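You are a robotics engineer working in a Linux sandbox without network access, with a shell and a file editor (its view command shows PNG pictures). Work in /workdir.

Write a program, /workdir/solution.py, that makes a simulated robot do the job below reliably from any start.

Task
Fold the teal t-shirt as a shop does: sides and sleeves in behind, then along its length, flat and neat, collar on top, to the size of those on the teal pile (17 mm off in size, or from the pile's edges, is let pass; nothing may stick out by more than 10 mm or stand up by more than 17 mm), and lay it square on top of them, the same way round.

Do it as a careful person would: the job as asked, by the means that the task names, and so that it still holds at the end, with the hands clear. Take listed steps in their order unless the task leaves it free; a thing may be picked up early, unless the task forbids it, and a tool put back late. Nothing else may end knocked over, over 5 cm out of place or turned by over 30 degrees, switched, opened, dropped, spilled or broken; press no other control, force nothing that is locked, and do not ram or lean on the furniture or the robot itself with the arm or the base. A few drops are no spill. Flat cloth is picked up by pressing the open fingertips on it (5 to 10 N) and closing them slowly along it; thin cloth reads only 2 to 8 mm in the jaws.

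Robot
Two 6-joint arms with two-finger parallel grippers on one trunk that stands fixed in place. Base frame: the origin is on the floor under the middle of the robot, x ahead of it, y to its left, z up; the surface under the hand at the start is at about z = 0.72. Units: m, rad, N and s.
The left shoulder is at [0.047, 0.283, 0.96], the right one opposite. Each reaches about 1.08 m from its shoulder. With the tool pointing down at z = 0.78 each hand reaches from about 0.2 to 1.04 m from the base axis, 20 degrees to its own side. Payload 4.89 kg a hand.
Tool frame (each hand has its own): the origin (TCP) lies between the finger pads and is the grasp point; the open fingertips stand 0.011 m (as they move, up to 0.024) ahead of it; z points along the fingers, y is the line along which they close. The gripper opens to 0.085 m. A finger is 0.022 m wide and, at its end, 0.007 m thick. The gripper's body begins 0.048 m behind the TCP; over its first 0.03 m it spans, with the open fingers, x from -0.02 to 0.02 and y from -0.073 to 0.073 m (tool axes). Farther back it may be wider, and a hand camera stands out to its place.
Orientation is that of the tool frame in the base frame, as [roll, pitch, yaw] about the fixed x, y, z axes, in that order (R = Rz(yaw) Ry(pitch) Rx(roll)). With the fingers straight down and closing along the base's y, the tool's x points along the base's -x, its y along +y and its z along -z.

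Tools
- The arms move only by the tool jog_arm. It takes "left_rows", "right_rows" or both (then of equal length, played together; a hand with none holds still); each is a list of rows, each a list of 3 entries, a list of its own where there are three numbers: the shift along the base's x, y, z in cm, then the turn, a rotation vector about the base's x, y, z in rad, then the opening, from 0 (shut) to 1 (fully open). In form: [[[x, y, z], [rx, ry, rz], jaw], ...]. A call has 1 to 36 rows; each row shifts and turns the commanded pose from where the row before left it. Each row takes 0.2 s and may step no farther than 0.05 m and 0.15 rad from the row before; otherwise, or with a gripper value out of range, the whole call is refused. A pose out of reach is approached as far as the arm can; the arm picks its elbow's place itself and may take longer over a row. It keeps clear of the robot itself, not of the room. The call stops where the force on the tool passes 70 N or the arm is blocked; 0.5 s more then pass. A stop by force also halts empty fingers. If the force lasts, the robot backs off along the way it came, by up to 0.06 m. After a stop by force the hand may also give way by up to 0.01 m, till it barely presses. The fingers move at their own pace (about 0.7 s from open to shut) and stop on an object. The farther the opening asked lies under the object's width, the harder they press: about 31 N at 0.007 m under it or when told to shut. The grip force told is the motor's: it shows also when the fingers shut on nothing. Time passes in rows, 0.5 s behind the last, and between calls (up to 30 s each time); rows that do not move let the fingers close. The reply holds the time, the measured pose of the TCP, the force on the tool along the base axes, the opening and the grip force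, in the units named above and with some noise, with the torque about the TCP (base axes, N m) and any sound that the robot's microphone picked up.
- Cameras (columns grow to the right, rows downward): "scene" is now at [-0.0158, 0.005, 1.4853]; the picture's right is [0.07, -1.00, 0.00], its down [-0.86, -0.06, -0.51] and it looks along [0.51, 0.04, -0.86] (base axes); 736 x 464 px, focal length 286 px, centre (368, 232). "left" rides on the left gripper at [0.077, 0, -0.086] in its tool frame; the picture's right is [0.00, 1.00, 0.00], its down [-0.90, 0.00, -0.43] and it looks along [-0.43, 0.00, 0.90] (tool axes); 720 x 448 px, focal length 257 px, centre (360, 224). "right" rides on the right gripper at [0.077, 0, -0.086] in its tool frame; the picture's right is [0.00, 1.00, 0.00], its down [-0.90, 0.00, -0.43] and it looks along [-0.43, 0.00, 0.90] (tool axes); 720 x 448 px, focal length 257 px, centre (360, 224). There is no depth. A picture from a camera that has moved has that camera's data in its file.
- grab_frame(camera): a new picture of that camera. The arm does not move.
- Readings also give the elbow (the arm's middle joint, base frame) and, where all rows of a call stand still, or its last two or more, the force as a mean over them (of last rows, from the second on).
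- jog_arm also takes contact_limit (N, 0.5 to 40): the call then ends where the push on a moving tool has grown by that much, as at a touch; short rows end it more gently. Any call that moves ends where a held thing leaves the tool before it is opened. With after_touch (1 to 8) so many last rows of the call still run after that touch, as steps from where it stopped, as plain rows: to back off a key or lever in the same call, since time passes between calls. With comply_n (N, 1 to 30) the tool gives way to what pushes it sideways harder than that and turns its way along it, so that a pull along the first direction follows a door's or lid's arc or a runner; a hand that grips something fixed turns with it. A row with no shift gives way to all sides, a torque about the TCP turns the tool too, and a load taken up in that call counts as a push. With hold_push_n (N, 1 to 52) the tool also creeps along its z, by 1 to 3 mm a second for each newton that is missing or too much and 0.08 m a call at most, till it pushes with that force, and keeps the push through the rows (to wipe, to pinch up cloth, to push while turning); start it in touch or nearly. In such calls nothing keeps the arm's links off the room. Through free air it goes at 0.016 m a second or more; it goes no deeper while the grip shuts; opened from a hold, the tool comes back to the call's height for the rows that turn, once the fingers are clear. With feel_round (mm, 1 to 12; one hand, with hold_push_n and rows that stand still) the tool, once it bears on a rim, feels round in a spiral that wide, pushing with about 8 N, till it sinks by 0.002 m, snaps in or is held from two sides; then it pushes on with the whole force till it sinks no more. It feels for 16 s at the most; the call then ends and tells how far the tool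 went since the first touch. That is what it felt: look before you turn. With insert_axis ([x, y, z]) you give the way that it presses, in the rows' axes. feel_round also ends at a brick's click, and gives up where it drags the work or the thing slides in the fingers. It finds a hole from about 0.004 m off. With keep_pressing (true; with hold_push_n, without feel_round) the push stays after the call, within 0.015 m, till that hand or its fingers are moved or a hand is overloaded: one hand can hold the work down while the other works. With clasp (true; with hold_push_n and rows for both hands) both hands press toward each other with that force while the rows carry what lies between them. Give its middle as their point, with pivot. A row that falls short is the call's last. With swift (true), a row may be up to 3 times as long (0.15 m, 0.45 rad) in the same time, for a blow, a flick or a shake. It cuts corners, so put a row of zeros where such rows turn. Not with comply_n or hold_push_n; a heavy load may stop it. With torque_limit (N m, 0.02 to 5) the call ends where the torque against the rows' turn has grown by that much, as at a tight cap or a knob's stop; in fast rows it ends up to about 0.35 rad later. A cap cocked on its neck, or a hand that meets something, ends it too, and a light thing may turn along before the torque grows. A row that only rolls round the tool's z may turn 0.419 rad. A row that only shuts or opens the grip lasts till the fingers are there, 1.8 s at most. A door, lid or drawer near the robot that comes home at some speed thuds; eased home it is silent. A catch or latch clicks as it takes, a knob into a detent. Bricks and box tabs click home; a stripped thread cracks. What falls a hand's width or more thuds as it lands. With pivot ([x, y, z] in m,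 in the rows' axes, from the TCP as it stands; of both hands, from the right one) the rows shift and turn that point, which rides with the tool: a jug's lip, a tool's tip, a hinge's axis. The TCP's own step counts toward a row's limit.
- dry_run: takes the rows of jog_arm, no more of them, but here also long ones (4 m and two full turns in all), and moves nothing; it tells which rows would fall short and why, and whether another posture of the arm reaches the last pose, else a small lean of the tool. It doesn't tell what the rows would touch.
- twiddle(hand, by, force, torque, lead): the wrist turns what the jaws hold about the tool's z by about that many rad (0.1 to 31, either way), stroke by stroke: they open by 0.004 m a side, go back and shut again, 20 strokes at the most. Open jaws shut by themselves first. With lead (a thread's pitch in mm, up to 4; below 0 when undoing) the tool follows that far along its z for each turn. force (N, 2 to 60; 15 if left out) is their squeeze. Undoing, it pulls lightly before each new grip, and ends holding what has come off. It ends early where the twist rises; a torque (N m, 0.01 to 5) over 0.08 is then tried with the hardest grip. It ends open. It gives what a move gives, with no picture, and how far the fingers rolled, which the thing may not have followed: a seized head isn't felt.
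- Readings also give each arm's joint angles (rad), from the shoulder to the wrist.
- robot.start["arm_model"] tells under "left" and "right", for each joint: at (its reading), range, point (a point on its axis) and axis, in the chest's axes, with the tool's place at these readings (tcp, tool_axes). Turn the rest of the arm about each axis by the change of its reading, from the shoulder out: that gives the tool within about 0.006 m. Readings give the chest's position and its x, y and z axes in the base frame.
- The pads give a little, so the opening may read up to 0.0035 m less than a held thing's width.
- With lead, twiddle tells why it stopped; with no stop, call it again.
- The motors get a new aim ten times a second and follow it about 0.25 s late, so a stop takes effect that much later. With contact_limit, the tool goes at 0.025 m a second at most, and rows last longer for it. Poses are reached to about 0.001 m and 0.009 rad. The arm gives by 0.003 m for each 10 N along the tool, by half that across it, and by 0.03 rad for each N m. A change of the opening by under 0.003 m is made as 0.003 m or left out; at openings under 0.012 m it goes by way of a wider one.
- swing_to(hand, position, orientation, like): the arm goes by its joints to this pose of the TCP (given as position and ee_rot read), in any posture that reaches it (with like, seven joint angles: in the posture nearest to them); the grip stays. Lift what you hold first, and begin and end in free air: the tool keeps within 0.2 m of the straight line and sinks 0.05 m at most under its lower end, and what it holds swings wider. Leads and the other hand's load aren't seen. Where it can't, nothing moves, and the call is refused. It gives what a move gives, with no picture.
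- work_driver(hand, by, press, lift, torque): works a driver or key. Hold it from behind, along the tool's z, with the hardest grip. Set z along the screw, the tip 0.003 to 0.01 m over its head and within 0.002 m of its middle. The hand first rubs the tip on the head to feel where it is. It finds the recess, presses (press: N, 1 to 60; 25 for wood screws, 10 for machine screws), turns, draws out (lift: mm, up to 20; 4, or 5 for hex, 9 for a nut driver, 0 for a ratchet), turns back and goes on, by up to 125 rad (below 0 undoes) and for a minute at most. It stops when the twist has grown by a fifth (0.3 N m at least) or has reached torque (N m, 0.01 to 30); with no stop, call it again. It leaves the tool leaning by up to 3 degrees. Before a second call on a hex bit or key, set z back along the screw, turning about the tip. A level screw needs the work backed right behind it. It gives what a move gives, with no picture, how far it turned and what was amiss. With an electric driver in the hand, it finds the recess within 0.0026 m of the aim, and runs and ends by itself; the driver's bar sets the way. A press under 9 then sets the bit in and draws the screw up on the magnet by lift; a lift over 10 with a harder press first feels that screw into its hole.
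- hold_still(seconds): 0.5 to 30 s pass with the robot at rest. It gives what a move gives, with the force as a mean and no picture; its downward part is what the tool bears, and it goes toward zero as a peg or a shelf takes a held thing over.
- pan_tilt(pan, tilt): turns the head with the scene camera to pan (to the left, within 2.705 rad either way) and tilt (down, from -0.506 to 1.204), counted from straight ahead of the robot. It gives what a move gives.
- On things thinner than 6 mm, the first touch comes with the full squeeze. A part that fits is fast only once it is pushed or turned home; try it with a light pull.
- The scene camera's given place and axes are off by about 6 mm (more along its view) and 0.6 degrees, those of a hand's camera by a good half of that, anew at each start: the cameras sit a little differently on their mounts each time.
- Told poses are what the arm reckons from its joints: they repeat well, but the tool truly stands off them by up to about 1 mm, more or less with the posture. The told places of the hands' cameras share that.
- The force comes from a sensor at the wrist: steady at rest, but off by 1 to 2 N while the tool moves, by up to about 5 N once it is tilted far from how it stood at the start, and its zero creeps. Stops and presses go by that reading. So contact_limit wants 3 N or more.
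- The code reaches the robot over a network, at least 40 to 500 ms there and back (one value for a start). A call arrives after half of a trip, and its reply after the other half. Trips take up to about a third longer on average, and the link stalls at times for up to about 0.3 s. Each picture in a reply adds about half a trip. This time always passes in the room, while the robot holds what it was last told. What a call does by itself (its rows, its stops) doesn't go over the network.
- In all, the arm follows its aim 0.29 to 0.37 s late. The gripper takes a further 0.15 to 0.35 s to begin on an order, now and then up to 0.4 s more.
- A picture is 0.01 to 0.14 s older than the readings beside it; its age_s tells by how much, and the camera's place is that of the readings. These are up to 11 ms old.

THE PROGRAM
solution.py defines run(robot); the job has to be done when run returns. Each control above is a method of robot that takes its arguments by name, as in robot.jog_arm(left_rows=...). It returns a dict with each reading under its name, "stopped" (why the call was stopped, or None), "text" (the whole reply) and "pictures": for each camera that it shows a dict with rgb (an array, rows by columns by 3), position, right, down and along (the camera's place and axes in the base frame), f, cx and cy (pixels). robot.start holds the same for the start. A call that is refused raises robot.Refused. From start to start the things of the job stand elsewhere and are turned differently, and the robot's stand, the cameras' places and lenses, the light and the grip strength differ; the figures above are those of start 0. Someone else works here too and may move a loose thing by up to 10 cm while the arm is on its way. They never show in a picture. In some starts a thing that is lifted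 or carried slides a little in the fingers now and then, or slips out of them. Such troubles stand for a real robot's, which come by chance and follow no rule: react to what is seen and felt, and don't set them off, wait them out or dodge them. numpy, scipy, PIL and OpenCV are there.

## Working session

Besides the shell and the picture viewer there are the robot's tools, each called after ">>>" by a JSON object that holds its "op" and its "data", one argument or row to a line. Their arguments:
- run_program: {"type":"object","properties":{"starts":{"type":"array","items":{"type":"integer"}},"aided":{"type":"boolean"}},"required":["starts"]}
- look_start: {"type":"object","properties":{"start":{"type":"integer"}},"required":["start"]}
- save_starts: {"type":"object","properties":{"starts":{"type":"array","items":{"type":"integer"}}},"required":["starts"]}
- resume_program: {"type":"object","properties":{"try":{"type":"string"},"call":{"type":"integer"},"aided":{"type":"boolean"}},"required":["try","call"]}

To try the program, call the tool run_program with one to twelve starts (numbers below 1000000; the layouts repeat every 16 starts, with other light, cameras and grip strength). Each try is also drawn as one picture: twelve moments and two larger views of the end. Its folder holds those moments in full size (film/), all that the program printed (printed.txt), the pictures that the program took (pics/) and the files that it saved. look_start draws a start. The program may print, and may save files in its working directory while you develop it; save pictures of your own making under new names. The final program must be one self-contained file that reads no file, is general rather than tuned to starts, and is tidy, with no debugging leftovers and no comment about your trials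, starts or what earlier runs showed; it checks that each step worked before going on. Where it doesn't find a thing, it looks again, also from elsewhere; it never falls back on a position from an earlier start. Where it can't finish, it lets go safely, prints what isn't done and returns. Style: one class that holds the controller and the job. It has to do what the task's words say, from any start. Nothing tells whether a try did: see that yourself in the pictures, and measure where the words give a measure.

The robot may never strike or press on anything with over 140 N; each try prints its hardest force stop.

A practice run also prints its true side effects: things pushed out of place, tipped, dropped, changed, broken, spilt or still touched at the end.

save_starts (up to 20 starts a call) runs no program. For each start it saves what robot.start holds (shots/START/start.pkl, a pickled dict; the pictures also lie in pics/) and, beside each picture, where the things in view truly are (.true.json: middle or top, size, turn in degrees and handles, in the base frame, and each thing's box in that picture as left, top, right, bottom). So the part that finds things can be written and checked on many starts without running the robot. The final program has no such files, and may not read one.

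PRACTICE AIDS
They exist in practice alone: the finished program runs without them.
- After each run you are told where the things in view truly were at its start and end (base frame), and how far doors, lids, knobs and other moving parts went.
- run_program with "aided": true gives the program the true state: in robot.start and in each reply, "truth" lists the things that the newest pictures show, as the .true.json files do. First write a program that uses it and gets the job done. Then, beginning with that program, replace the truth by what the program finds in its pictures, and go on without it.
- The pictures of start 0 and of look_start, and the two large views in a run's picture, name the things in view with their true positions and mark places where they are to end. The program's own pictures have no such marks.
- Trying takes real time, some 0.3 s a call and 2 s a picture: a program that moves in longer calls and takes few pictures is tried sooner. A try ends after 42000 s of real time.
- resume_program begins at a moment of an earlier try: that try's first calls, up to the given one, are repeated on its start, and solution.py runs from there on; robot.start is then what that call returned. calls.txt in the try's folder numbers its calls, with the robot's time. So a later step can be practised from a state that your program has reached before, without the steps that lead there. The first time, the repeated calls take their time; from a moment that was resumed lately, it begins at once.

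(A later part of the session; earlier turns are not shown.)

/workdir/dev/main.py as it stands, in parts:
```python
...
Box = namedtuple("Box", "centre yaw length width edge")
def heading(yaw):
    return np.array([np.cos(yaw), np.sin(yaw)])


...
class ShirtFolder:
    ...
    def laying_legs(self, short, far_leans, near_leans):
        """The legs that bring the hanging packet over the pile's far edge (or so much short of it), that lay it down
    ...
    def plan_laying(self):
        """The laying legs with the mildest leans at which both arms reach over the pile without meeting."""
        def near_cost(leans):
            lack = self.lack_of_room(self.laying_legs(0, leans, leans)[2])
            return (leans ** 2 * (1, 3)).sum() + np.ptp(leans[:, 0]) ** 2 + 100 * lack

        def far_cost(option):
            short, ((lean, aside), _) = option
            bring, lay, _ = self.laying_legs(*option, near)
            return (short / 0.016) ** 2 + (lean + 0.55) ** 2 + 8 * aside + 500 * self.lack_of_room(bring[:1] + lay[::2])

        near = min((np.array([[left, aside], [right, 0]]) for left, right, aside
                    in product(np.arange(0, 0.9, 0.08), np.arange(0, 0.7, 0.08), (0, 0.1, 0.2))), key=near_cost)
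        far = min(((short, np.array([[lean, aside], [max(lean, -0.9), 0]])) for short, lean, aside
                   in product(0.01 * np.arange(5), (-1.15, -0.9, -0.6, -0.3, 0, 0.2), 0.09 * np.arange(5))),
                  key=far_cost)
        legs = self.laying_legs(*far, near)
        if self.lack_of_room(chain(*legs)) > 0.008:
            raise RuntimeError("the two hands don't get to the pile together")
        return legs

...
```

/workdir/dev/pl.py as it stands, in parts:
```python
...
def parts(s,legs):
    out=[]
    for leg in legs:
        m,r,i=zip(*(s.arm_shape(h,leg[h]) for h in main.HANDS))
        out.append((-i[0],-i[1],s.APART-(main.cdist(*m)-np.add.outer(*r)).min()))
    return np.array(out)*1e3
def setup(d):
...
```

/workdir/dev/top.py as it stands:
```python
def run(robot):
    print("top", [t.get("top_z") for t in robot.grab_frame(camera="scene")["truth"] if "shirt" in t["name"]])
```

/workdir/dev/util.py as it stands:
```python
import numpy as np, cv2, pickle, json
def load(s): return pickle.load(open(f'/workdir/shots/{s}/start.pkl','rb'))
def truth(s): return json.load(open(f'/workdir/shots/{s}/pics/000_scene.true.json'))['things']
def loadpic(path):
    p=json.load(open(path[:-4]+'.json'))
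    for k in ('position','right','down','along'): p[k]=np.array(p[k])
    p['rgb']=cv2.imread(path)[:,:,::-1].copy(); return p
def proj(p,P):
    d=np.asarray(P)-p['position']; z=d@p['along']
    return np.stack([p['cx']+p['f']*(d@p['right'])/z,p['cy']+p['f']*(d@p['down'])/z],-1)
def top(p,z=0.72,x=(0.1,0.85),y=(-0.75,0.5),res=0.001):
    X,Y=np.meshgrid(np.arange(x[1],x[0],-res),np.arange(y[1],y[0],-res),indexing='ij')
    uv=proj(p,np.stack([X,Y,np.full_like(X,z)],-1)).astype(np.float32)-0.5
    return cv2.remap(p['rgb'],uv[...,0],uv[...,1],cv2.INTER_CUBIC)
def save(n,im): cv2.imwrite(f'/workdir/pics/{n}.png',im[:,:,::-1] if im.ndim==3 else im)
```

```bash
cd /workdir/dev; cat > pl2.py <<'E'
from pl import *
import pickle
np.set_printoptions(linewidth=200,suppress=True)
s=setup('/workdir/runs/090_start170015')
print(s.shoulder)
class R: start=pickle.load(open('/workdir/shots/170015/start.pkl','rb'))
print(main.ShirtFolder(R).shoulder)
for nl,na in ((0,0.2),(0,0.3),(-0.16,0.2)):
  near=np.array([[nl,na],[0,0]])
  for short in (0.02,0.03,0.04):
    for lean in (-1.15,-0.9):
      for aside in (0.36,0.54,0.72):
        legs=s.laying_legs(short,np.array([[lean,aside],[-0.9,0]]),near); P=parts(s,list(chain(*legs)))
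        if (nl,na)==(0,0.3) or (short==0.03 and aside==0.36): print(nl,na,short,lean,aside,P[[0,2,3,4,6,8,10,12,13,14,15,17,19,20],0].round(0),P[:,1:].max(0).round(0))
E
OMP_NUM_THREADS=1 python3 pl2.py; cat mkr.py; cat mku.py; tail -22 ../runs/090_start170015/calls.txt
```

```text
{'left': array([0.0599, 0.4199, 0.9601]), 'right': array([ 0.0599, -0.4201,  0.9601])}
{'left': array([0.059884, 0.419988, 0.96    ]), 'right': array([ 0.059716, -0.420012,  0.96    ])}
0 0.2 0.03 -1.15 0.36 [  8.   7.  -9. -19. -26. -21. -13.  -6.   3.   3. -14. -24.  -2. -42.] [-31. -23.]
0 0.2 0.03 -0.9 0.36 [ 12.   9.   1.  -4.  -8.  -7.  -4.  -2.   3.   3. -14. -24.  -2. -42.] [-31. -23.]
0 0.3 0.02 -1.15 0.36 [ 15.  15.  -3. -16. -27. -28. -24. -20. -14. -14. -31. -41. -19. -58.] [-31. -28.]
0 0.3 0.02 -1.15 0.54 [  5.   5. -14. -27. -38. -36. -29. -22. -14. -14. -31. -41. -19. -58.] [-31. -31.]
0 0.3 0.02 -1.15 0.72 [  2.   4. -19. -35. -48. -44. -34. -24. -14. -14. -31. -41. -19. -58.] [-31. -31.]
0 0.3 0.02 -0.9 0.36 [ 20.  17.   6.  -1. -10. -14. -16. -16. -14. -14. -31. -41. -19. -58.] [-31. -28.]
0 0.3 0.02 -0.9 0.54 [  6.   4.  -7. -15. -22. -23. -21. -19. -14. -14. -31. -41. -19. -58.] [-31. -31.]
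0 0.3 0.02 -0.9 0.72 [ -1.  -2. -16. -25. -33. -32. -26. -21. -14. -14. -31. -41. -19. -58.] [-31. -31.]
0 0.3 0.03 -1.15 0.36 [  8.   7. -10. -21. -31. -30. -26. -21. -14. -14. -31. -41. -19. -58.] [-31. -28.]
0 0.3 0.03 -1.15 0.54 [ -2.  -2. -20. -33. -42. -39. -31. -23. -14. -14. -31. -41. -19. -58.] [-31. -31.]
0 0.3 0.03 -1.15 0.72 [ -5.  -4. -26. -40. -52. -47. -36. -25. -14. -14. -31. -41. -19. -58.] [-31. -31.]
0 0.3 0.03 -0.9 0.36 [ 12.   9.  -0.  -7. -14. -17. -17. -17. -14. -14. -31. -41. -19. -58.] [-31. -28.]
0 0.3 0.03 -0.9 0.54 [ -2.  -4. -14. -21. -27. -26. -23. -19. -14. -14. -31. -41. -19. -58.] [-31. -31.]
0 0.3 0.03 -0.9 0.72 [ -9. -10. -23. -31. -37. -34. -28. -22. -14. -14. -31. -41. -19. -58.] [-31. -31.]
0 0.3 0.04 -1.15 0.36 [  1.   0. -16. -27. -35. -33. -27. -22. -14. -14. -31. -41. -19. -58.] [-29. -28.]
0 0.3 0.04 -1.15 0.54 [-10.  -9. -27. -38. -46. -42. -33. -24. -14. -14. -31. -41. -19. -58.] [-29. -31.]
0 0.3 0.04 -1.15 0.72 [-13. -12. -32. -46. -56. -50. -38. -27. -14. -14. -31. -41. -19. -58.] [-29. -31.]
0 0.3 0.04 -0.9 0.36 [  5.   2.  -7. -12. -18. -19. -19. -18. -14. -14. -31. -41. -19. -58.] [-29. -28.]
0 0.3 0.04 -0.9 0.54 [ -9. -12. -21. -27. -31. -29. -24. -20. -14. -14. -31. -41. -19. -58.] [-29. -31.]
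0 0.3 0.04 -0.9 0.72 [-17. -18. -30. -37. -42. -37. -30. -23. -14. -14. -31. -41. -19. -58.] [-29. -31.]
-0.16 0.2 0.03 -1.15 0.36 [  8.   7.  -9. -21. -33. -36. -34. -31. -26. -27. -42. -52. -31. -76.] [-31. -14.]
-0.16 0.2 0.03 -0.9 0.36 [ 12.   9.  -0.  -8. -18. -23. -26. -28. -26. -27. -42. -52. -31. -76.] [-31. -14.]
# mkr.py run tag files... : builds a development solution.py that goes on from a kept state
import sys,pickle,numpy as np
st=pickle.load(open(f'/workdir/runs/{sys.argv[1]}/state_{sys.argv[2]}.pkl','rb'))
src=''.join(open('/workdir/dev/'+f).read()+'\n' for f in sys.argv[3:])
src+=f'''
def which(robot): return 0
def restored(robot):
    st = pickle.loads({pickle.dumps(st)!r})
    s = ShirtFolder(robot)
    for h, g in st.pop('gaps').items(): s.adopt_reading(h, g)
    st['pile'] = Box(*st['pile']); st['packet'] = st['packet'] and Box(*st['packet']); s.__dict__.update(st)
    return s
'''
open('/workdir/solution.py','w').write(src); print('call',st['call'])
# mku.py run : keeps the state of an unaided try as it was after the laying
from t11 import *
d='/workdir/runs/'+sys.argv[1]; F=sorted(glob.glob(d+'/pics/*.png'))[3:]
class R: start=load(0)
s=main.ShirtFolder(R); it=iter(F); s.move=lambda *a,**k:None; s.picture=lambda c:lp(next(it))
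s.spot_shirt([s.CUT]); assert s.measure_shirt()
L=[i for i,f in enumerate(F) if 'left' in f]; t=truth(int(d.split('start')[-1])%16)[1]
s.pile_top=0.762; s.look_down=lambda *a:lp(F[L[-2]-2]); assert s.measure_pile(np.array(t['centre'][:2]))
G=[int(l.split()[0]) for l in open(d+'/calls.txt') if 'grab_frame' in l]
st={k:getattr(s,k) for k in ('table','mount_error','pile_top')}; st.update(pile=tuple(s.pile),packet=None,gaps=dict(left=0.085,right=0.085),call=G[L[-1]+2-len(F)],far_limit=0.72)
pickle.dump(st,open(d+'/state_laid.pkl','wb')); print(s.pile[:4],t['centre'],st['call'])
94 193.8 s jog_arm
95 196.4 s jog_arm
96 198.0 s jog_arm
97 201.8 s jog_arm
98 204.6 s jog_arm
99 205.0 s grab_frame
100 208.9 s jog_arm
101 209.2 s grab_frame
102 212.1 s jog_arm
103 218.3 s jog_arm
104 219.9 s jog_arm
105 224.1 s jog_arm
106 224.4 s grab_frame
107 228.1 s jog_arm
108 228.4 s grab_frame
109 232.0 s jog_arm
110 232.4 s grab_frame
111 235.2 s jog_arm
112 239.4 s jog_arm
113 241.2 s jog_arm
114 242.8 s jog_arm
115 244.6 s jog_arm
```

```bash
cd /workdir/dev; python3 - <<'E'
s=open('main.py').read()
a="in product(np.arange(0, 0.9, 0.08), np.arange(0, 0.7, 0.08), (0, 0.1, 0.2))), key=near_cost)"
b="in product(np.arange(0, 0.9, 0.08), np.arange(0, 0.7, 0.08), (0, 0.1, 0.2, 0.3))), key=near_cost)"
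assert s.count(a)==1; s=s.replace(a,b)
a="0.09 * np.arange(5))),"; assert s.count(a)==1; s=s.replace(a,"0.09 * np.arange(7))),")
open('main.py','w').write(s)
E
awk 'length>120' main.py; cat > pl3.py <<'E'
from pl import *
import main_v15,time
for n in range(16):
    t=truth(n)[1]; out=[]
    for M in (main_v15,main):
        class R: start=load(0)
        s=M.ShirtFolder(R); s.pile_top=0.7615; yaw=np.radians(t['yaw']+90)
        s.pile=M.Box(np.array(t['centre'][:2])-0.002*M.heading(yaw),yaw,0.225,0.189,None); s.packet=s.pile._replace(length=0.228)
        ll=s.laying_legs; args=[]
        def spy(*a): args[:]=a; return ll(*a)
        s.laying_legs=spy; t0=time.process_time()
        try: s.plan_laying()
        except RuntimeError: pass
        out.append('%s lack %.1f (%.1f s)'%([np.round(a,2).tolist() for a in args],parts(s,list(chain(*ll(*args)))).max(),time.process_time()-t0))
    print(n,out[0],'same' if out[0].split('(')[0]==out[1].split('(')[0] else '\n   -> '+out[1])
E
OMP_NUM_THREADS=1 python3 pl3.py; OMP_NUM_THREADS=1 timeout 500 python3 mock.py 2>&1 | tail -20
```

```text
0 [0.0, [[-0.6, 0.0], [-0.6, 0.0]], [[0.24, 0.0], [0.4, 0.0]]] lack -2.0 (1.5 s) same
1 [0.0, [[-0.6, 0.0], [-0.6, 0.0]], [[0.08, 0.0], [0.16, 0.0]]] lack -2.8 (2.0 s) same
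2 [0.0, [[-0.3, 0.0], [-0.3, 0.0]], [[0.24, 0.0], [0.4, 0.0]]] lack -4.0 (2.2 s) same
3 [0.0, [[-1.15, 0.0], [-0.9, 0.0]], [[0.0, 0.0], [0.0, 0.0]]] lack -4.0 (2.1 s) same
4 [0.0, [[-0.6, 0.0], [-0.6, 0.0]], [[0.32, 0.0], [0.32, 0.0]]] lack -4.0 (1.3 s) same
5 [0.0, [[-0.9, 0.0], [-0.9, 0.0]], [[0.08, 0.0], [0.0, 0.0]]] lack -0.7 (1.3 s) same
6 [0.0, [[-0.6, 0.0], [-0.6, 0.0]], [[0.24, 0.0], [0.16, 0.0]]] lack -1.4 (1.4 s) same
7 [0.0, [[-0.9, 0.0], [-0.9, 0.0]], [[0.0, 0.0], [0.0, 0.0]]] lack -4.0 (1.4 s) same
8 [0.0, [[-0.6, 0.0], [-0.6, 0.0]], [[0.08, 0.0], [0.16, 0.0]]] lack -4.0 (1.6 s) same
9 [0.0, [[0.2, 0.18], [0.2, 0.0]], [[0.64, 0.1], [0.4, 0.0]]] lack -1.7 (1.5 s) same
10 [0.0, [[-0.9, 0.09], [-0.9, 0.0]], [[0.08, 0.1], [0.08, 0.0]]] lack 0.6 (1.6 s) same
11 [0.0, [[-0.6, 0.0], [-0.6, 0.0]], [[0.0, 0.0], [0.0, 0.0]]] lack -4.0 (1.9 s) same
12 [0.0, [[-0.9, 0.0], [-0.9, 0.0]], [[0.0, 0.0], [0.08, 0.0]]] lack -4.0 (1.7 s) same
13 [0.0, [[-0.6, 0.0], [-0.6, 0.0]], [[0.08, 0.0], [0.24, 0.0]]] lack -4.0 (2.1 s) same
14 [0.0, [[-0.6, 0.0], [-0.6, 0.0]], [[0.0, 0.0], [0.0, 0.0]]] lack -4.0 (1.3 s) same
15 [0.03, [[-1.15, 0.36], [-0.9, 0.0]], [[0.0, 0.2], [0.0, 0.0]]] lack 6.3 (1.4 s) 
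   -> [0.02, [[-0.9, 0.54], [-0.9, 0.0]], [[0.0, 0.2], [0.0, 0.0]]] lack 4.0 (1.9 s)
8 stage 4 moves 73 25s The shirt lies folded on the pile.
9 stage 4 moves 87 31s The shirt lies folded on the pile.
10 stage 4 moves 73 26s The shirt lies folded on the pile.
11 stage 4 moves 63 22s The shirt lies folded on the pile.
12 stage 4 moves 63 20s The shirt lies folded on the pile.
13 stage 4 moves 73 24s The shirt lies folded on the pile.
14 stage 4 moves 64 24s The shirt lies folded on the pile.
15 stage 4 moves 75 22s The shirt lies folded on the pile.
5 stage 4 moves 110 42s fault miss 0 fault miss 1 fault miss 2 fault miss 3
The shirt lies folded on the pile.
5 stage 4 moves 95 37s fault moved 0 fault moved 1 fault moved 2 fault moved 3
The shirt lies folded on the pile.
5 stage 4 moves 117 40s fault slip 0 fault slip 1 fault slip 2 fault slip 3
The shirt lies folded on the pile.
5 stage 4 moves 85 32s fault pile 3
The shirt lies folded on the pile.
5 stage 0 moves 17 7s Not done: folding the left side in, folding the right side in, folding the shirt along its length, turning it round, laying it on the pile, setting it square with the pile's edges. Reason: no pile of teal shirts is to be seen.
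5 stage 0 moves 7 5s Not done: folding the left side in, folding the right side in, folding the shirt along its length, turning it round, laying it on the pile, setting it square with the pile's edges. Reason: no teal shirt that lies flat is to be seen.
5 stage 3 moves 112 33s fault miss 3 fault miss 3 fault miss 3 fault miss 3 fault miss 3 fault miss 3
Not done: laying it on the pile, setting it square with the pile's edges. Reason: it did not work in 6 tries.
```

```bash
cd /workdir; cp dev/main.py dev/main_v16.py; cp dev/main.py solution.py; python3 -c "print([n%16 for n in (170015,180015,180031,180047,180063,180079)])"
```

```text
[15, 15, 15, 15, 15, 15]
```

>>> {"op": "run_program", "data": {
  "starts": [170015,180015,180031,180047,180063,180079]
}}

```text
start 170015: the program ran to its end; ended at 287 s after 126 calls; force stops 0; side effects: none; picture: runs/092_start170015/film.png
truly, at the start (base frame, m): teal t-shirt middle [0.446, -0.1, 0.722], its own corners (two of the hem, then the upper outer ends) [[0.171, -0.177, 0.722], [0.286, 0.136, 0.722], [0.64, 0.097, 0.723], [0.466, -0.376, 0.723]], the middle of its top edge [0.636, -0.17, 0.722], 100% lying open; folded teal t-shirt middle [0.466, -0.547, 0.751], turned -113.0 degrees; folded teal t-shirt middle [0.46, -0.549, 0.73], turned -116.0 degrees
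truly, at the end (base frame, m): teal t-shirt middle [0.46, -0.545, 0.774], its own corners (two of the hem, then the upper outer ends) [[0.539, -0.556, 0.764], [0.538, -0.614, 0.775], [0.522, -0.521, 0.787], [0.49, -0.609, 0.775]], the middle of its top edge [0.561, -0.601, 0.763], 29% lying open; folded teal t-shirt middle [0.466, -0.547, 0.751], turned -113.0 degrees; folded teal t-shirt middle [0.46, -0.549, 0.73], turned -116.0 degrees
The shirt lies folded on the pile.

start 180015: the program ran to its end; ended at 283 s after 125 calls; force stops 0; side effects: none; picture: runs/092_start180015/film.png
truly, at the start (base frame, m): teal t-shirt middle [0.446, -0.1, 0.722], its own corners (two of the hem, then the upper outer ends) [[0.171, -0.177, 0.722], [0.286, 0.136, 0.722], [0.64, 0.097, 0.723], [0.467, -0.376, 0.723]], the middle of its top edge [0.636, -0.17, 0.722], 100% lying open; folded teal t-shirt middle [0.466, -0.547, 0.751], turned -113.0 degrees; folded teal t-shirt middle [0.46, -0.549, 0.73], turned -116.0 degrees
truly, at the end (base frame, m): teal t-shirt middle [0.455, -0.544, 0.776], its own corners (two of the hem, then the upper outer ends) [[0.543, -0.547, 0.769], [0.525, -0.613, 0.766], [0.52, -0.516, 0.785], [0.484, -0.602, 0.781]], the middle of its top edge [0.565, -0.585, 0.763], 28% lying open; folded teal t-shirt middle [0.466, -0.546, 0.751], turned -113.0 degrees; folded teal t-shirt middle [0.46, -0.549, 0.73], turned -116.0 degrees
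The shirt lies folded on the pile.

start 180031: the program ran to its end; ended at 238 s after 125 calls; force stops 0; side effects: none; picture: runs/092_start180031/film.png
truly, at the start (base frame, m): teal t-shirt middle [0.446, -0.1, 0.722], its own corners (two of the hem, then the upper outer ends) [[0.171, -0.177, 0.722], [0.286, 0.136, 0.722], [0.64, 0.097, 0.723], [0.466, -0.376, 0.723]], the middle of its top edge [0.636, -0.17, 0.722], 100% lying open; folded teal t-shirt middle [0.466, -0.547, 0.751], turned -113.0 degrees; folded teal t-shirt middle [0.46, -0.549, 0.73], turned -116.0 degrees
truly, at the end (base frame, m): teal t-shirt middle [0.459, -0.545, 0.774], its own corners (two of the hem, then the upper outer ends) [[0.551, -0.565, 0.779], [0.54, -0.611, 0.77], [0.52, -0.512, 0.783], [0.47, -0.61, 0.777]], the middle of its top edge [0.562, -0.595, 0.763], 27% lying open; folded teal t-shirt middle [0.466, -0.547, 0.751], turned -113.0 degrees; folded teal t-shirt middle [0.46, -0.549, 0.73], turned -116.0 degrees
The shirt lies folded on the pile.

start 180047: the program ran to its end; ended at 246 s after 125 calls; force stops 0; side effects: none; picture: runs/092_start180047/film.png
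truly, at the start (base frame, m): teal t-shirt middle [0.446, -0.1, 0.722], its own corners (two of the hem, then the upper outer ends) [[0.171, -0.177, 0.722], [0.286, 0.136, 0.722], [0.64, 0.097, 0.723], [0.466, -0.376, 0.723]], the middle of its top edge [0.636, -0.17, 0.722], 100% lying open; folded teal t-shirt middle [0.466, -0.547, 0.751], turned -113.0 degrees; folded teal t-shirt middle [0.46, -0.549, 0.73], turned -116.0 degrees
truly, at the end (base frame, m): teal t-shirt middle [0.456, -0.545, 0.773], its own corners (two of the hem, then the upper outer ends) [[0.553, -0.56, 0.773], [0.537, -0.615, 0.769], [0.522, -0.527, 0.781], [0.464, -0.61, 0.773]], the middle of its top edge [0.56, -0.593, 0.766], 27% lying open; folded teal t-shirt middle [0.466, -0.547, 0.751], turned -113.0 degrees; folded teal t-shirt middle [0.46, -0.549, 0.73], turned -116.0 degrees
The shirt lies folded on the pile.

start 180063: the program ran to its end; ended at 270 s after 125 calls; force stops 0; side effects: none; picture: runs/092_start180063/film.png
truly, at the start (base frame, m): teal t-shirt middle [0.446, -0.1, 0.722], its own corners (two of the hem, then the upper outer ends) [[0.171, -0.177, 0.722], [0.286, 0.136, 0.722], [0.64, 0.097, 0.723], [0.466, -0.376, 0.723]], the middle of its top edge [0.636, -0.17, 0.722], 100% lying open; folded teal t-shirt middle [0.466, -0.547, 0.751], turned -113.0 degrees; folded teal t-shirt middle [0.46, -0.549, 0.73], turned -116.0 degrees
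truly, at the end (base frame, m): teal t-shirt middle [0.454, -0.546, 0.773], its own corners (two of the hem, then the upper outer ends) [[0.549, -0.569, 0.771], [0.521, -0.6, 0.781], [0.51, -0.505, 0.776], [0.474, -0.614, 0.771]], the middle of its top edge [0.555, -0.603, 0.765], 27% lying open; folded teal t-shirt middle [0.466, -0.547, 0.751], turned -113.0 degrees; folded teal t-shirt middle [0.46, -0.549, 0.73], turned -116.0 degrees
The shirt lies folded on the pile.

start 180079: the program ran to its end; ended at 248 s after 125 calls; force stops 0; side effects: none; picture: runs/092_start180079/film.png
truly, at the start (base frame, m): teal t-shirt middle [0.446, -0.1, 0.722], its own corners (two of the hem, then the upper outer ends) [[0.171, -0.177, 0.722], [0.286, 0.136, 0.722], [0.64, 0.097, 0.723], [0.467, -0.376, 0.723]], the middle of its top edge [0.636, -0.17, 0.722], 100% lying open; folded teal t-shirt middle [0.466, -0.547, 0.751], turned -113.0 degrees; folded teal t-shirt middle [0.46, -0.549, 0.73], turned -116.0 degrees
truly, at the end (base frame, m): teal t-shirt middle [0.464, -0.546, 0.774], its own corners (two of the hem, then the upper outer ends) [[0.553, -0.572, 0.768], [0.54, -0.623, 0.77], [0.526, -0.528, 0.782], [0.486, -0.607, 0.774]], the middle of its top edge [0.563, -0.596, 0.764], 27% lying open; folded teal t-shirt middle [0.466, -0.546, 0.751], turned -113.0 degrees; folded teal t-shirt middle [0.46, -0.549, 0.73], turned -116.0 degrees
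The shirt lies folded on the pile.
```

```bash
cd /workdir/dev; python3 ng2.py 091; python3 tv4.py 091 3 0.0008
```

```text
Traceback (most recent call last):
  File "/workdir/dev/tv4.py", line 20, in <module>
    save('t',np.vstack([np.hstack(ims[i:i+cols]) for i in range(0,len(ims),cols)]))
             ~~~~~~~~~^^^^^^^^^^^^^^^^^^^^^^^^^^^^^^^^^^^^^^^^^^^^^^^^^^^^^^^^^^^^
    return _nx.concatenate(arrs, 0, dtype=dtype, casting=casting)
           ~~~~~~~~~~~~~~~^^^^^^^^^^^^^^^^^^^^^^^^^^^^^^^^^^^^^^^
ValueError: need at least one array to concatenate
```

View /workdir/pics/t.png

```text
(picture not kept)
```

```bash
cd /workdir/dev; python3 ng2.py 092; python3 tv4.py 092 3 0.0008
```

```text
170015 pile  +0  -1  +0  +2 yaw -0.003 |  +6.6  +1.9  -1.2  +6.8 t-0.011
180015 pile  -2  -1  +0  -0 yaw +0.000 |  +3.3  +3.9  +7.2  +3.7 t-0.004
180031 pile  -0  -1  +0  +1 yaw -0.002 |  +2.9  -3.1  -2.5  +2.9 t-0.012
180047 pile  -1  -2  +2  +2 yaw -0.007 |  +2.5  -3.7  +1.2  +7.5 t-0.045
180063 pile  -0  -1  +0  +1 yaw -0.005 |  +3.1  -7.1  +1.9  +7.4 t-0.040
180079 pile  -0  -1  -0  +1 yaw -0.001 |  +6.2  +0.0  -3.7  +5.9 t-0.021
092_start170015 beyond the pile: far +6 left +1 near -1 right +9  size off +5 x +9
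092_start180015 beyond the pile: far +2 left +3 near +7 right +3  size off +9 x +6
092_start180031 beyond the pile: far +2 left -4 near -3 right +4  size off -0 x +0
092_start180047 beyond the pile: far +0 left -6 near +3 right +10  size off +3 x +4
092_start180063 beyond the pile: far +3 left -8 near +2 right +9  size off +5 x +0
092_start180079 beyond the pile: far +6 left -1 near -4 right +7  size off +2 x +6
```

View /workdir/pics/t.png

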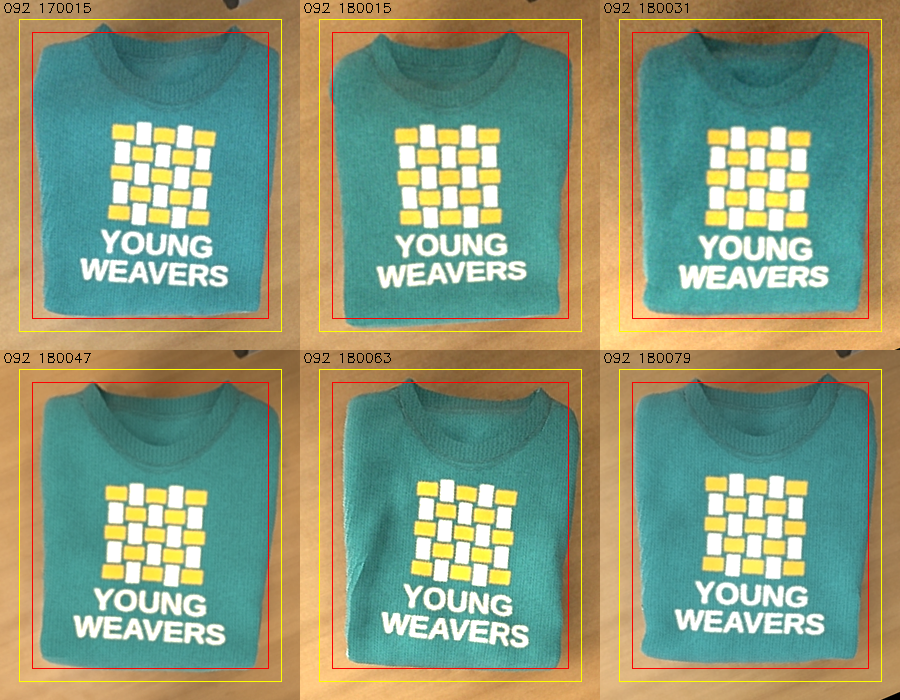

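>>> {"op": "run_program", "data": {
  "starts": [190000,190001,190002,190003,190004,190005,190007,190009,190010,190012,190013,190014]
}}

```text
start 190000: the program ran to its end; ended at 270 s after 112 calls; force stops 0; side effects: none; picture: runs/093_start190000/film.png
truly, at the start (base frame, m): teal t-shirt middle [0.498, -0.064, 0.722], its own corners (two of the hem, then the upper outer ends) [[0.261, -0.223, 0.722], [0.273, 0.11, 0.722], [0.622, 0.184, 0.723], [0.604, -0.321, 0.723]], the middle of its top edge [0.701, -0.071, 0.722], 100% lying open; folded teal t-shirt middle [0.375, -0.444, 0.751], turned -118.0 degrees; folded teal t-shirt middle [0.368, -0.446, 0.73], turned -121.0 degrees
truly, at the end (base frame, m): teal t-shirt middle [0.372, -0.444, 0.773], its own corners (two of the hem, then the upper outer ends) [[0.482, -0.455, 0.766], [0.446, -0.527, 0.767], [0.429, -0.416, 0.775], [0.385, -0.514, 0.772]], the middle of its top edge [0.472, -0.493, 0.763], 27% lying open; folded teal t-shirt middle [0.375, -0.444, 0.751], turned -118.0 degrees; folded teal t-shirt middle [0.368, -0.446, 0.73], turned -121.0 degrees
The shirt lies folded on the pile.

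start 190001: the program ran to its end; ended at 276 s after 125 calls; force stops 0; side effects: none; picture: runs/093_start190001/film.png
truly, at the start (base frame, m): teal t-shirt middle [0.454, 0.044, 0.722], its own corners (two of the hem, then the upper outer ends) [[0.225, -0.126, 0.722], [0.22, 0.206, 0.722], [0.564, 0.298, 0.723], [0.573, -0.206, 0.723]], the middle of its top edge [0.657, 0.048, 0.722], 100% lying open; folded teal t-shirt middle [0.43, -0.378, 0.751], turned -118.0 degrees; folded teal t-shirt middle [0.423, -0.38, 0.73], turned -120.0 degrees
truly, at the end (base frame, m): teal t-shirt middle [0.426, -0.377, 0.774], its own corners (two of the hem, then the upper outer ends) [[0.533, -0.393, 0.767], [0.504, -0.448, 0.777], [0.485, -0.35, 0.775], [0.436, -0.447, 0.772]], the middle of its top edge [0.522, -0.427, 0.765], 27% lying open; folded teal t-shirt middle [0.43, -0.378, 0.751], turned -118.0 degrees; folded teal t-shirt middle [0.423, -0.38, 0.73], turned -120.0 degrees
The shirt lies folded on the pile.

start 190002: the program ran to its end; ended at 257 s after 125 calls; force stops 0; side effects: none; picture: runs/093_start190002/film.png
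truly, at the start (base frame, m): teal t-shirt middle [0.482, 0.011, 0.722], its own corners (two of the hem, then the upper outer ends) [[0.275, -0.186, 0.722], [0.23, 0.144, 0.722], [0.562, 0.276, 0.723], [0.63, -0.224, 0.723]], the middle of its top edge [0.683, 0.038, 0.722], 100% lying open; folded teal t-shirt middle [0.337, -0.272, 0.751], turned -88.0 degrees; folded teal t-shirt middle [0.336, -0.28, 0.73], turned -91.0 degrees
truly, at the end (base frame, m): teal t-shirt middle [0.328, -0.27, 0.775], its own corners (two of the hem, then the upper outer ends) [[0.426, -0.224, 0.771], [0.419, -0.289, 0.773], [0.361, -0.214, 0.784], [0.373, -0.319, 0.78]], the middle of its top edge [0.444, -0.279, 0.763], 27% lying open; folded teal t-shirt middle [0.337, -0.272, 0.751], turned -88.0 degrees; folded teal t-shirt middle [0.336, -0.28, 0.73], turned -91.0 degrees
The shirt lies folded on the pile.

start 190003: the program ran to its end; ended at 248 s after 105 calls; force stops 0; side effects: none; picture: runs/093_start190003/film.png
truly, at the start (base frame, m): teal t-shirt middle [0.504, 0.003, 0.722], its own corners (two of the hem, then the upper outer ends) [[0.255, -0.136, 0.722], [0.293, 0.195, 0.722], [0.647, 0.241, 0.723], [0.589, -0.261, 0.723]], the middle of its top edge [0.706, -0.02, 0.722], 100% lying open; folded teal t-shirt middle [0.527, -0.438, 0.751], turned -114.0 degrees; folded teal t-shirt middle [0.521, -0.44, 0.73], turned -117.0 degrees
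truly, at the end (base frame, m): teal t-shirt middle [0.526, -0.436, 0.774], its own corners (two of the hem, then the upper outer ends) [[0.623, -0.45, 0.774], [0.602, -0.519, 0.769], [0.586, -0.416, 0.777], [0.552, -0.497, 0.775]], the middle of its top edge [0.626, -0.487, 0.763], 28% lying open; folded teal t-shirt middle [0.527, -0.438, 0.751], turned -114.0 degrees; folded teal t-shirt middle [0.521, -0.44, 0.73], turned -117.0 degrees
The shirt lies folded on the pile.

start 190004: the program ran to its end; ended at 244 s after 124 calls; force stops 0; side effects: none; picture: runs/093_start190004/film.png
truly, at the start (base frame, m): teal t-shirt middle [0.452, 0.02, 0.722], its own corners (two of the hem, then the upper outer ends) [[0.241, -0.173, 0.722], [0.203, 0.158, 0.722], [0.537, 0.284, 0.723], [0.596, -0.218, 0.723]], the middle of its top edge [0.653, 0.043, 0.722], 100% lying open; folded teal t-shirt middle [0.375, -0.397, 0.751], turned -87.0 degrees; folded teal t-shirt middle [0.375, -0.404, 0.73], turned -90.0 degrees
truly, at the end (base frame, m): teal t-shirt middle [0.373, -0.4, 0.773], its own corners (two of the hem, then the upper outer ends) [[0.475, -0.373, 0.768], [0.474, -0.412, 0.771], [0.41, -0.347, 0.779], [0.403, -0.459, 0.77]], the middle of its top edge [0.486, -0.397, 0.763], 26% lying open; folded teal t-shirt middle [0.375, -0.397, 0.751], turned -87.0 degrees; folded teal t-shirt middle [0.375, -0.404, 0.73], turned -90.0 degrees
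The shirt lies folded on the pile.

start 190005: the program ran to its end; ended at 274 s after 120 calls; force stops 0; side effects: none; picture: runs/093_start190005/film.png
truly, at the start (base frame, m): teal t-shirt middle [0.422, 0.018, 0.722], its own corners (two of the hem, then the upper outer ends) [[0.193, -0.151, 0.722], [0.189, 0.182, 0.722], [0.534, 0.272, 0.723], [0.54, -0.233, 0.723]], the middle of its top edge [0.625, 0.021, 0.722], 100% lying open; folded teal t-shirt middle [0.5, -0.449, 0.751], turned -85.0 degrees; folded teal t-shirt middle [0.502, -0.455, 0.73], turned -88.0 degrees
truly, at the end (base frame, m): teal t-shirt middle [0.496, -0.446, 0.774], its own corners (two of the hem, then the upper outer ends) [[0.595, -0.402, 0.767], [0.601, -0.477, 0.774], [0.529, -0.388, 0.778], [0.536, -0.502, 0.779]], the middle of its top edge [0.606, -0.433, 0.766], 26% lying open; folded teal t-shirt middle [0.5, -0.449, 0.751], turned -85.0 degrees; folded teal t-shirt middle [0.502, -0.455, 0.73], turned -88.0 degrees
The shirt lies folded on the pile.

start 190007: the program ran to its end; ended at 251 s after 105 calls; force stops 0; side effects: none; picture: runs/093_start190007/film.png
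truly, at the start (base frame, m): teal t-shirt middle [0.477, 0.01, 0.722], its own corners (two of the hem, then the upper outer ends) [[0.238, -0.146, 0.722], [0.254, 0.187, 0.722], [0.604, 0.256, 0.723], [0.58, -0.248, 0.723]], the middle of its top edge [0.68, 0.0, 0.722], 100% lying open; folded teal t-shirt middle [0.462, -0.446, 0.751], turned -97.0 degrees; folded teal t-shirt middle [0.46, -0.46, 0.73], turned -99.0 degrees
truly, at the end (base frame, m): teal t-shirt middle [0.452, -0.442, 0.774], its own corners (two of the hem, then the upper outer ends) [[0.552, -0.428, 0.768], [0.539, -0.489, 0.775], [0.498, -0.393, 0.777], [0.492, -0.498, 0.778]], the middle of its top edge [0.564, -0.464, 0.763], 27% lying open; folded teal t-shirt middle [0.462, -0.446, 0.751], turned -97.0 degrees; folded teal t-shirt middle [0.46, -0.46, 0.73], turned -99.0 degrees
The shirt lies folded on the pile.

start 190009: the program ran to its end; ended at 296 s after 148 calls; force stops 0; side effects: none; picture: runs/093_start190009/film.png
truly, at the start (base frame, m): teal t-shirt middle [0.434, -0.13, 0.722], its own corners (two of the hem, then the upper outer ends) [[0.24, -0.339, 0.722], [0.174, -0.012, 0.722], [0.497, 0.14, 0.723], [0.596, -0.354, 0.723]], the middle of its top edge [0.633, -0.09, 0.722], 100% lying open; folded teal t-shirt middle [0.36, -0.528, 0.751], turned -62.0 degrees; folded teal t-shirt middle [0.363, -0.539, 0.73], turned -65.0 degrees
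truly, at the end (base frame, m): teal t-shirt middle [0.353, -0.53, 0.775], its own corners (two of the hem, then the upper outer ends) [[0.4, -0.475, 0.763], [0.452, -0.53, 0.766], [0.381, -0.454, 0.778], [0.421, -0.549, 0.778]], the middle of its top edge [0.458, -0.464, 0.762], 29% lying open; folded teal t-shirt middle [0.36, -0.528, 0.751], turned -62.0 degrees; folded teal t-shirt middle [0.363, -0.539, 0.73], turned -65.0 degrees
The shirt lies folded on the pile.

start 190010: the program ran to its end; ended at 262 s after 120 calls; force stops 0; side effects: none; picture: runs/093_start190010/film.png
truly, at the start (base frame, m): teal t-shirt middle [0.502, -0.118, 0.722], its own corners (two of the hem, then the upper outer ends) [[0.235, -0.218, 0.722], [0.322, 0.104, 0.722], [0.679, 0.096, 0.723], [0.546, -0.391, 0.723]], the middle of its top edge [0.698, -0.171, 0.722], 100% lying open; folded teal t-shirt middle [0.427, -0.501, 0.751], turned -97.0 degrees; folded teal t-shirt middle [0.424, -0.516, 0.73], turned -100.0 degrees
truly, at the end (base frame, m): teal t-shirt middle [0.419, -0.501, 0.774], its own corners (two of the hem, then the upper outer ends) [[0.513, -0.496, 0.78], [0.517, -0.549, 0.774], [0.469, -0.455, 0.779], [0.455, -0.559, 0.771]], the middle of its top edge [0.529, -0.517, 0.768], 27% lying open; folded teal t-shirt middle [0.427, -0.501, 0.751], turned -97.0 degrees; folded teal t-shirt middle [0.424, -0.516, 0.73], turned -100.0 degrees
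The shirt lies folded on the pile.

start 190012: the program ran to its end; ended at 231 s after 100 calls; force stops 0; side effects: none; picture: runs/093_start190012/film.png
truly, at the start (base frame, m): teal t-shirt middle [0.484, -0.049, 0.722], its own corners (two of the hem, then the upper outer ends) [[0.231, -0.181, 0.722], [0.279, 0.149, 0.722], [0.634, 0.184, 0.723], [0.562, -0.315, 0.723]], the middle of its top edge [0.685, -0.078, 0.722], 100% lying open; folded teal t-shirt middle [0.459, -0.457, 0.751], turned -119.0 degrees; folded teal t-shirt middle [0.452, -0.459, 0.73], turned -122.0 degrees
truly, at the end (base frame, m): teal t-shirt middle [0.455, -0.452, 0.773], its own corners (two of the hem, then the upper outer ends) [[0.557, -0.478, 0.775], [0.535, -0.52, 0.773], [0.518, -0.428, 0.775], [0.461, -0.518, 0.771]], the middle of its top edge [0.556, -0.502, 0.771], 27% lying open; folded teal t-shirt middle [0.459, -0.457, 0.751], turned -119.0 degrees; folded teal t-shirt middle [0.452, -0.459, 0.73], turned -122.0 degrees
The shirt lies folded on the pile.

start 190013: the program ran to its end; ended at 270 s after 125 calls; force stops 0; side effects: none; picture: runs/093_start190013/film.png
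truly, at the start (base frame, m): teal t-shirt middle [0.436, 0.13, 0.722], its own corners (two of the hem, then the upper outer ends) [[0.215, -0.05, 0.722], [0.195, 0.283, 0.722], [0.536, 0.389, 0.723], [0.566, -0.115, 0.723]], the middle of its top edge [0.639, 0.142, 0.722], 100% lying open; folded teal t-shirt middle [0.404, -0.307, 0.751], turned -111.0 degrees; folded teal t-shirt middle [0.399, -0.311, 0.73], turned -114.0 degrees
truly, at the end (base frame, m): teal t-shirt middle [0.404, -0.309, 0.773], its own corners (two of the hem, then the upper outer ends) [[0.515, -0.309, 0.767], [0.492, -0.378, 0.766], [0.466, -0.281, 0.775], [0.424, -0.372, 0.771]], the middle of its top edge [0.507, -0.345, 0.763], 27% lying open; folded teal t-shirt middle [0.404, -0.307, 0.751], turned -111.0 degrees; folded teal t-shirt middle [0.399, -0.311, 0.73], turned -114.0 degrees
The shirt lies folded on the pile.

start 190014: the program ran to its end; ended at 231 s after 100 calls; force stops 0; side effects: none; picture: runs/093_start190014/film.png
truly, at the start (base frame, m): teal t-shirt middle [0.506, 0.048, 0.722], its own corners (two of the hem, then the upper outer ends) [[0.321, -0.169, 0.722], [0.241, 0.155, 0.722], [0.557, 0.321, 0.723], [0.678, -0.169, 0.723]], the middle of its top edge [0.703, 0.097, 0.722], 100% lying open; folded teal t-shirt middle [0.502, -0.411, 0.751], turned -86.0 degrees; folded teal t-shirt middle [0.504, -0.417, 0.73], turned -88.0 degrees
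truly, at the end (base frame, m): teal t-shirt middle [0.498, -0.412, 0.773], its own corners (two of the hem, then the upper outer ends) [[0.592, -0.377, 0.768], [0.594, -0.438, 0.768], [0.543, -0.361, 0.775], [0.55, -0.454, 0.771]], the middle of its top edge [0.613, -0.401, 0.763], 28% lying open; folded teal t-shirt middle [0.502, -0.411, 0.751], turned -86.0 degrees; folded teal t-shirt middle [0.504, -0.417, 0.73], turned -88.0 degrees
The shirt lies folded on the pile.
```

```bash
cd /workdir/dev; rm -f ../pics/t.png; N=$(ls ../runs | tail -1 | cut -c1-3); python3 ng2.py $N; python3 tv4.py $N 4 0.001
```

```text
190000 pile  -0  -1  -2  -1 yaw +0.005 |  +9.4 +13.5  -3.7  -5.3 t+0.042 |  +6.1  +9.8  -5.6  -4.1 t+0.023 |  +5.6  +5.6  -5.8  +3.3 t+0.018
190001 pile  -0  -1  -1  -0 yaw +0.009 |  +8.4  +1.9  -6.4  +4.3 t-0.004 |  +5.4  +0.6  -4.5  +3.9 t-0.005
190002 pile  +0  -2  +0  +1 yaw -0.005 |  +2.9  -2.8  +0.6  +7.6 t-0.019 |  +3.4  +1.1  +0.6  +2.3 t-0.014
190003 pile  +1  -3  -1  +3 yaw -0.003 |  +6.2  +9.4  -3.4  +4.7 t+0.010 |  +5.5  +6.7  -4.9  +5.5 t-0.007
190004 pile  +0  -1  -2  -0 yaw +0.003 |  +3.8  -7.1  -6.6  +3.7 t-0.027
190005 pile  +0  -2  -1  +0 yaw -0.003 |  +5.9  +6.6  -4.5  -1.4 t+0.003
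190007 pile  -0  +1  -1  -3 yaw +0.011 |  +2.0  -3.4  +4.2  +8.6 t-0.036 |  +2.6  +2.3  +3.3  +2.5 t-0.029
190009 pile  +0  +1  -1  -2 yaw +0.008 |  +8.6  +4.6  +3.7  +0.0 t+0.020
190010 pile  -1  -3  +1  +3 yaw -0.007 |  +0.8  +3.4  -1.2  +6.1 t+0.010
190012 pile  -1  -0  -0  -0 yaw -0.002 |  +6.0  +4.7  -4.0  -0.6 t+0.005
190013 pile  +0  -1  -1  +1 yaw +0.006 |  +7.5  +3.9  -6.7  +8.5 t+0.001 |  +7.2  +4.3  -6.8  +6.3 t+0.015
190014 pile  +0  -0  -1  -2 yaw +0.014 |  +6.1  +3.4  -2.0  +6.5 t-0.014
093_start190000 beyond the pile: far +5 left +4 near -8 right +2  size off -2 x +6
093_start190001 beyond the pile: far +5 left -0 near -5 right +3  size off -0 x +3
093_start190002 beyond the pile: far +3 left -1 near +1 right +3  size off +4 x +2
093_start190003 beyond the pile: far +6 left +4 near -6 right +9  size off +1 x +13
093_start190004 beyond the pile: far +4 left -8 near -9 right +3  size off -5 x -5
093_start190005 beyond the pile: far +5 left +4 near -6 right -1  size off -1 x +3
093_start190007 beyond the pile: far +1 left +3 near +1 right -0  size off +3 x +2
093_start190009 beyond the pile: far +9 left +5 near +3 right -2  size off +13 x +3
093_start190010 beyond the pile: far -1 left +0 near -0 right +9  size off -1 x +10
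093_start190012 beyond the pile: far +5 left +4 near -5 right -1  size off +0 x +3
093_start190013 beyond the pile: far +7 left +3 near -7 right +7  size off +0 x +10
093_start190014 beyond the pile: far +5 left +3 near -2 right +4  size off +3 x +8
```

View /workdir/pics/t.png

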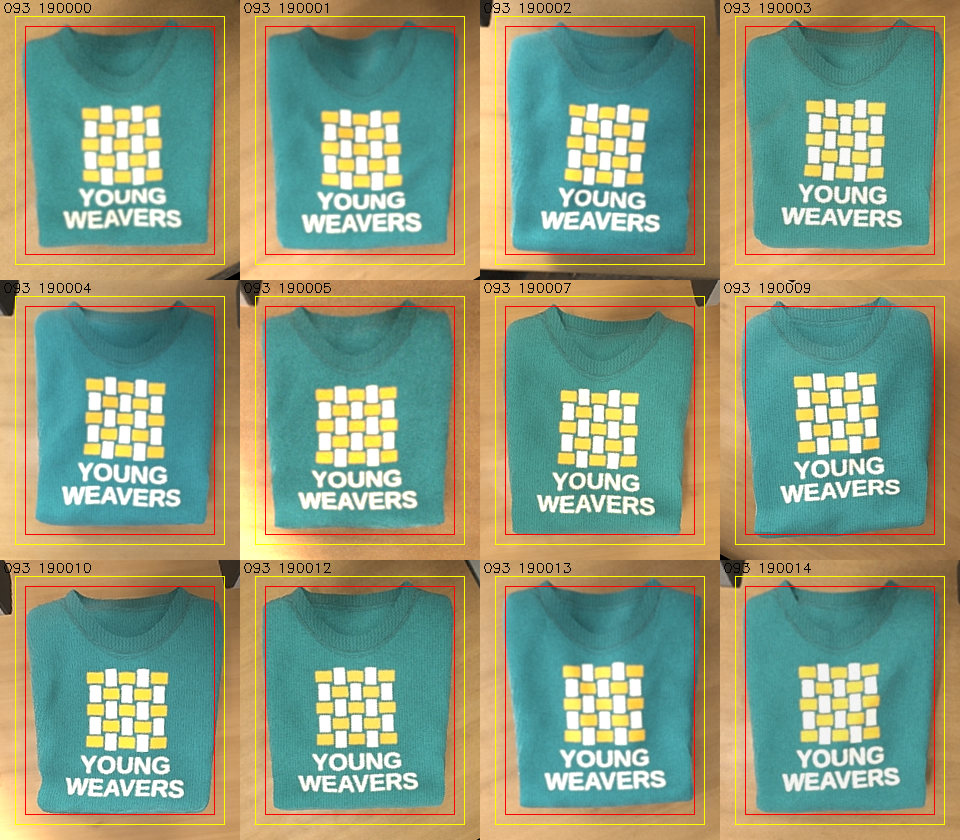

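```bash
cd /workdir; cp dev/top.py solution.py
```

```text
(no output)
```

>>> {"op": "resume_program", "data": {
  "try": "092_start180015",
  "call": 125,
  "aided": true
}}

```text
start 180015: the program ran to its end; ended at 283 s after 1 calls; force stops 0; side effects: none; picture: runs/094_start180015/film.png
truly, at the start (base frame, m): teal t-shirt middle [0.446, -0.1, 0.722], its own corners (two of the hem, then the upper outer ends) [[0.171, -0.177, 0.722], [0.286, 0.136, 0.722], [0.64, 0.097, 0.723], [0.467, -0.376, 0.723]], the middle of its top edge [0.636, -0.17, 0.722], 100% lying open; folded teal t-shirt middle [0.466, -0.547, 0.751], turned -113.0 degrees; folded teal t-shirt middle [0.46, -0.549, 0.73], turned -116.0 degrees
truly, at the end (base frame, m): teal t-shirt middle [0.455, -0.544, 0.776], its own corners (two of the hem, then the upper outer ends) [[0.543, -0.547, 0.769], [0.525, -0.613, 0.766], [0.52, -0.516, 0.785], [0.484, -0.602, 0.781]], the middle of its top edge [0.565, -0.585, 0.763], 28% lying open; folded teal t-shirt middle [0.466, -0.546, 0.751], turned -113.0 degrees; folded teal t-shirt middle [0.46, -0.549, 0.73], turned -116.0 degrees
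top [0.797, None, None]
```

>>> {"op": "resume_program", "data": {
  "try": "093_start190009",
  "call": 148,
  "aided": true
}}

```text
start 190009: the program ran to its end; ended at 296 s after 1 calls; force stops 0; side effects: none; picture: runs/095_start190009/film.png
truly, at the start (base frame, m): teal t-shirt middle [0.434, -0.13, 0.722], its own corners (two of the hem, then the upper outer ends) [[0.24, -0.339, 0.722], [0.174, -0.012, 0.722], [0.497, 0.14, 0.723], [0.596, -0.354, 0.723]], the middle of its top edge [0.633, -0.09, 0.722], 100% lying open; folded teal t-shirt middle [0.36, -0.528, 0.751], turned -62.0 degrees; folded teal t-shirt middle [0.363, -0.539, 0.73], turned -65.0 degrees
truly, at the end (base frame, m): teal t-shirt middle [0.353, -0.53, 0.775], its own corners (two of the hem, then the upper outer ends) [[0.4, -0.475, 0.763], [0.452, -0.53, 0.766], [0.381, -0.454, 0.778], [0.421, -0.549, 0.778]], the middle of its top edge [0.458, -0.464, 0.762], 29% lying open; folded teal t-shirt middle [0.36, -0.528, 0.751], turned -62.0 degrees; folded teal t-shirt middle [0.363, -0.539, 0.73], turned -65.0 degrees
top [0.798, None, None]
```

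```bash
cd /workdir; cp dev/main_v16.py solution.py; cmp solution.py dev/main.py && python3 -c "import ast;ast.parse(open('solution.py').read());print('restored')"; grep -nE "truth|open\(|pickle|imwrite|\.save" solution.py; grep -n "print(" solution.py; diff dev/main_v15.py solution.py; tail -3 solution.py
```

```text
restored
951:                print("While taking the hands clear:", trouble)
966:                print(f"Not done: {', '.join(name for name, _ in steps[number:])}. Reason: {trouble}.")
968:        print("The shirt lies folded on the pile.")
776c776
<                     in product(np.arange(0, 0.9, 0.08), np.arange(0, 0.7, 0.08), (0, 0.1, 0.2))), key=near_cost)
---
>                     in product(np.arange(0, 0.9, 0.08), np.arange(0, 0.7, 0.08), (0, 0.1, 0.2, 0.3))), key=near_cost)
778c778
<                    in product(0.01 * np.arange(5), (-1.15, -0.9, -0.6, -0.3, 0, 0.2), 0.09 * np.arange(5))),
---
>                    in product(0.01 * np.arange(5), (-1.15, -0.9, -0.6, -0.3, 0, 0.2), 0.09 * np.arange(7))),

def run(robot):
    ShirtFolder(robot).do_job()
```

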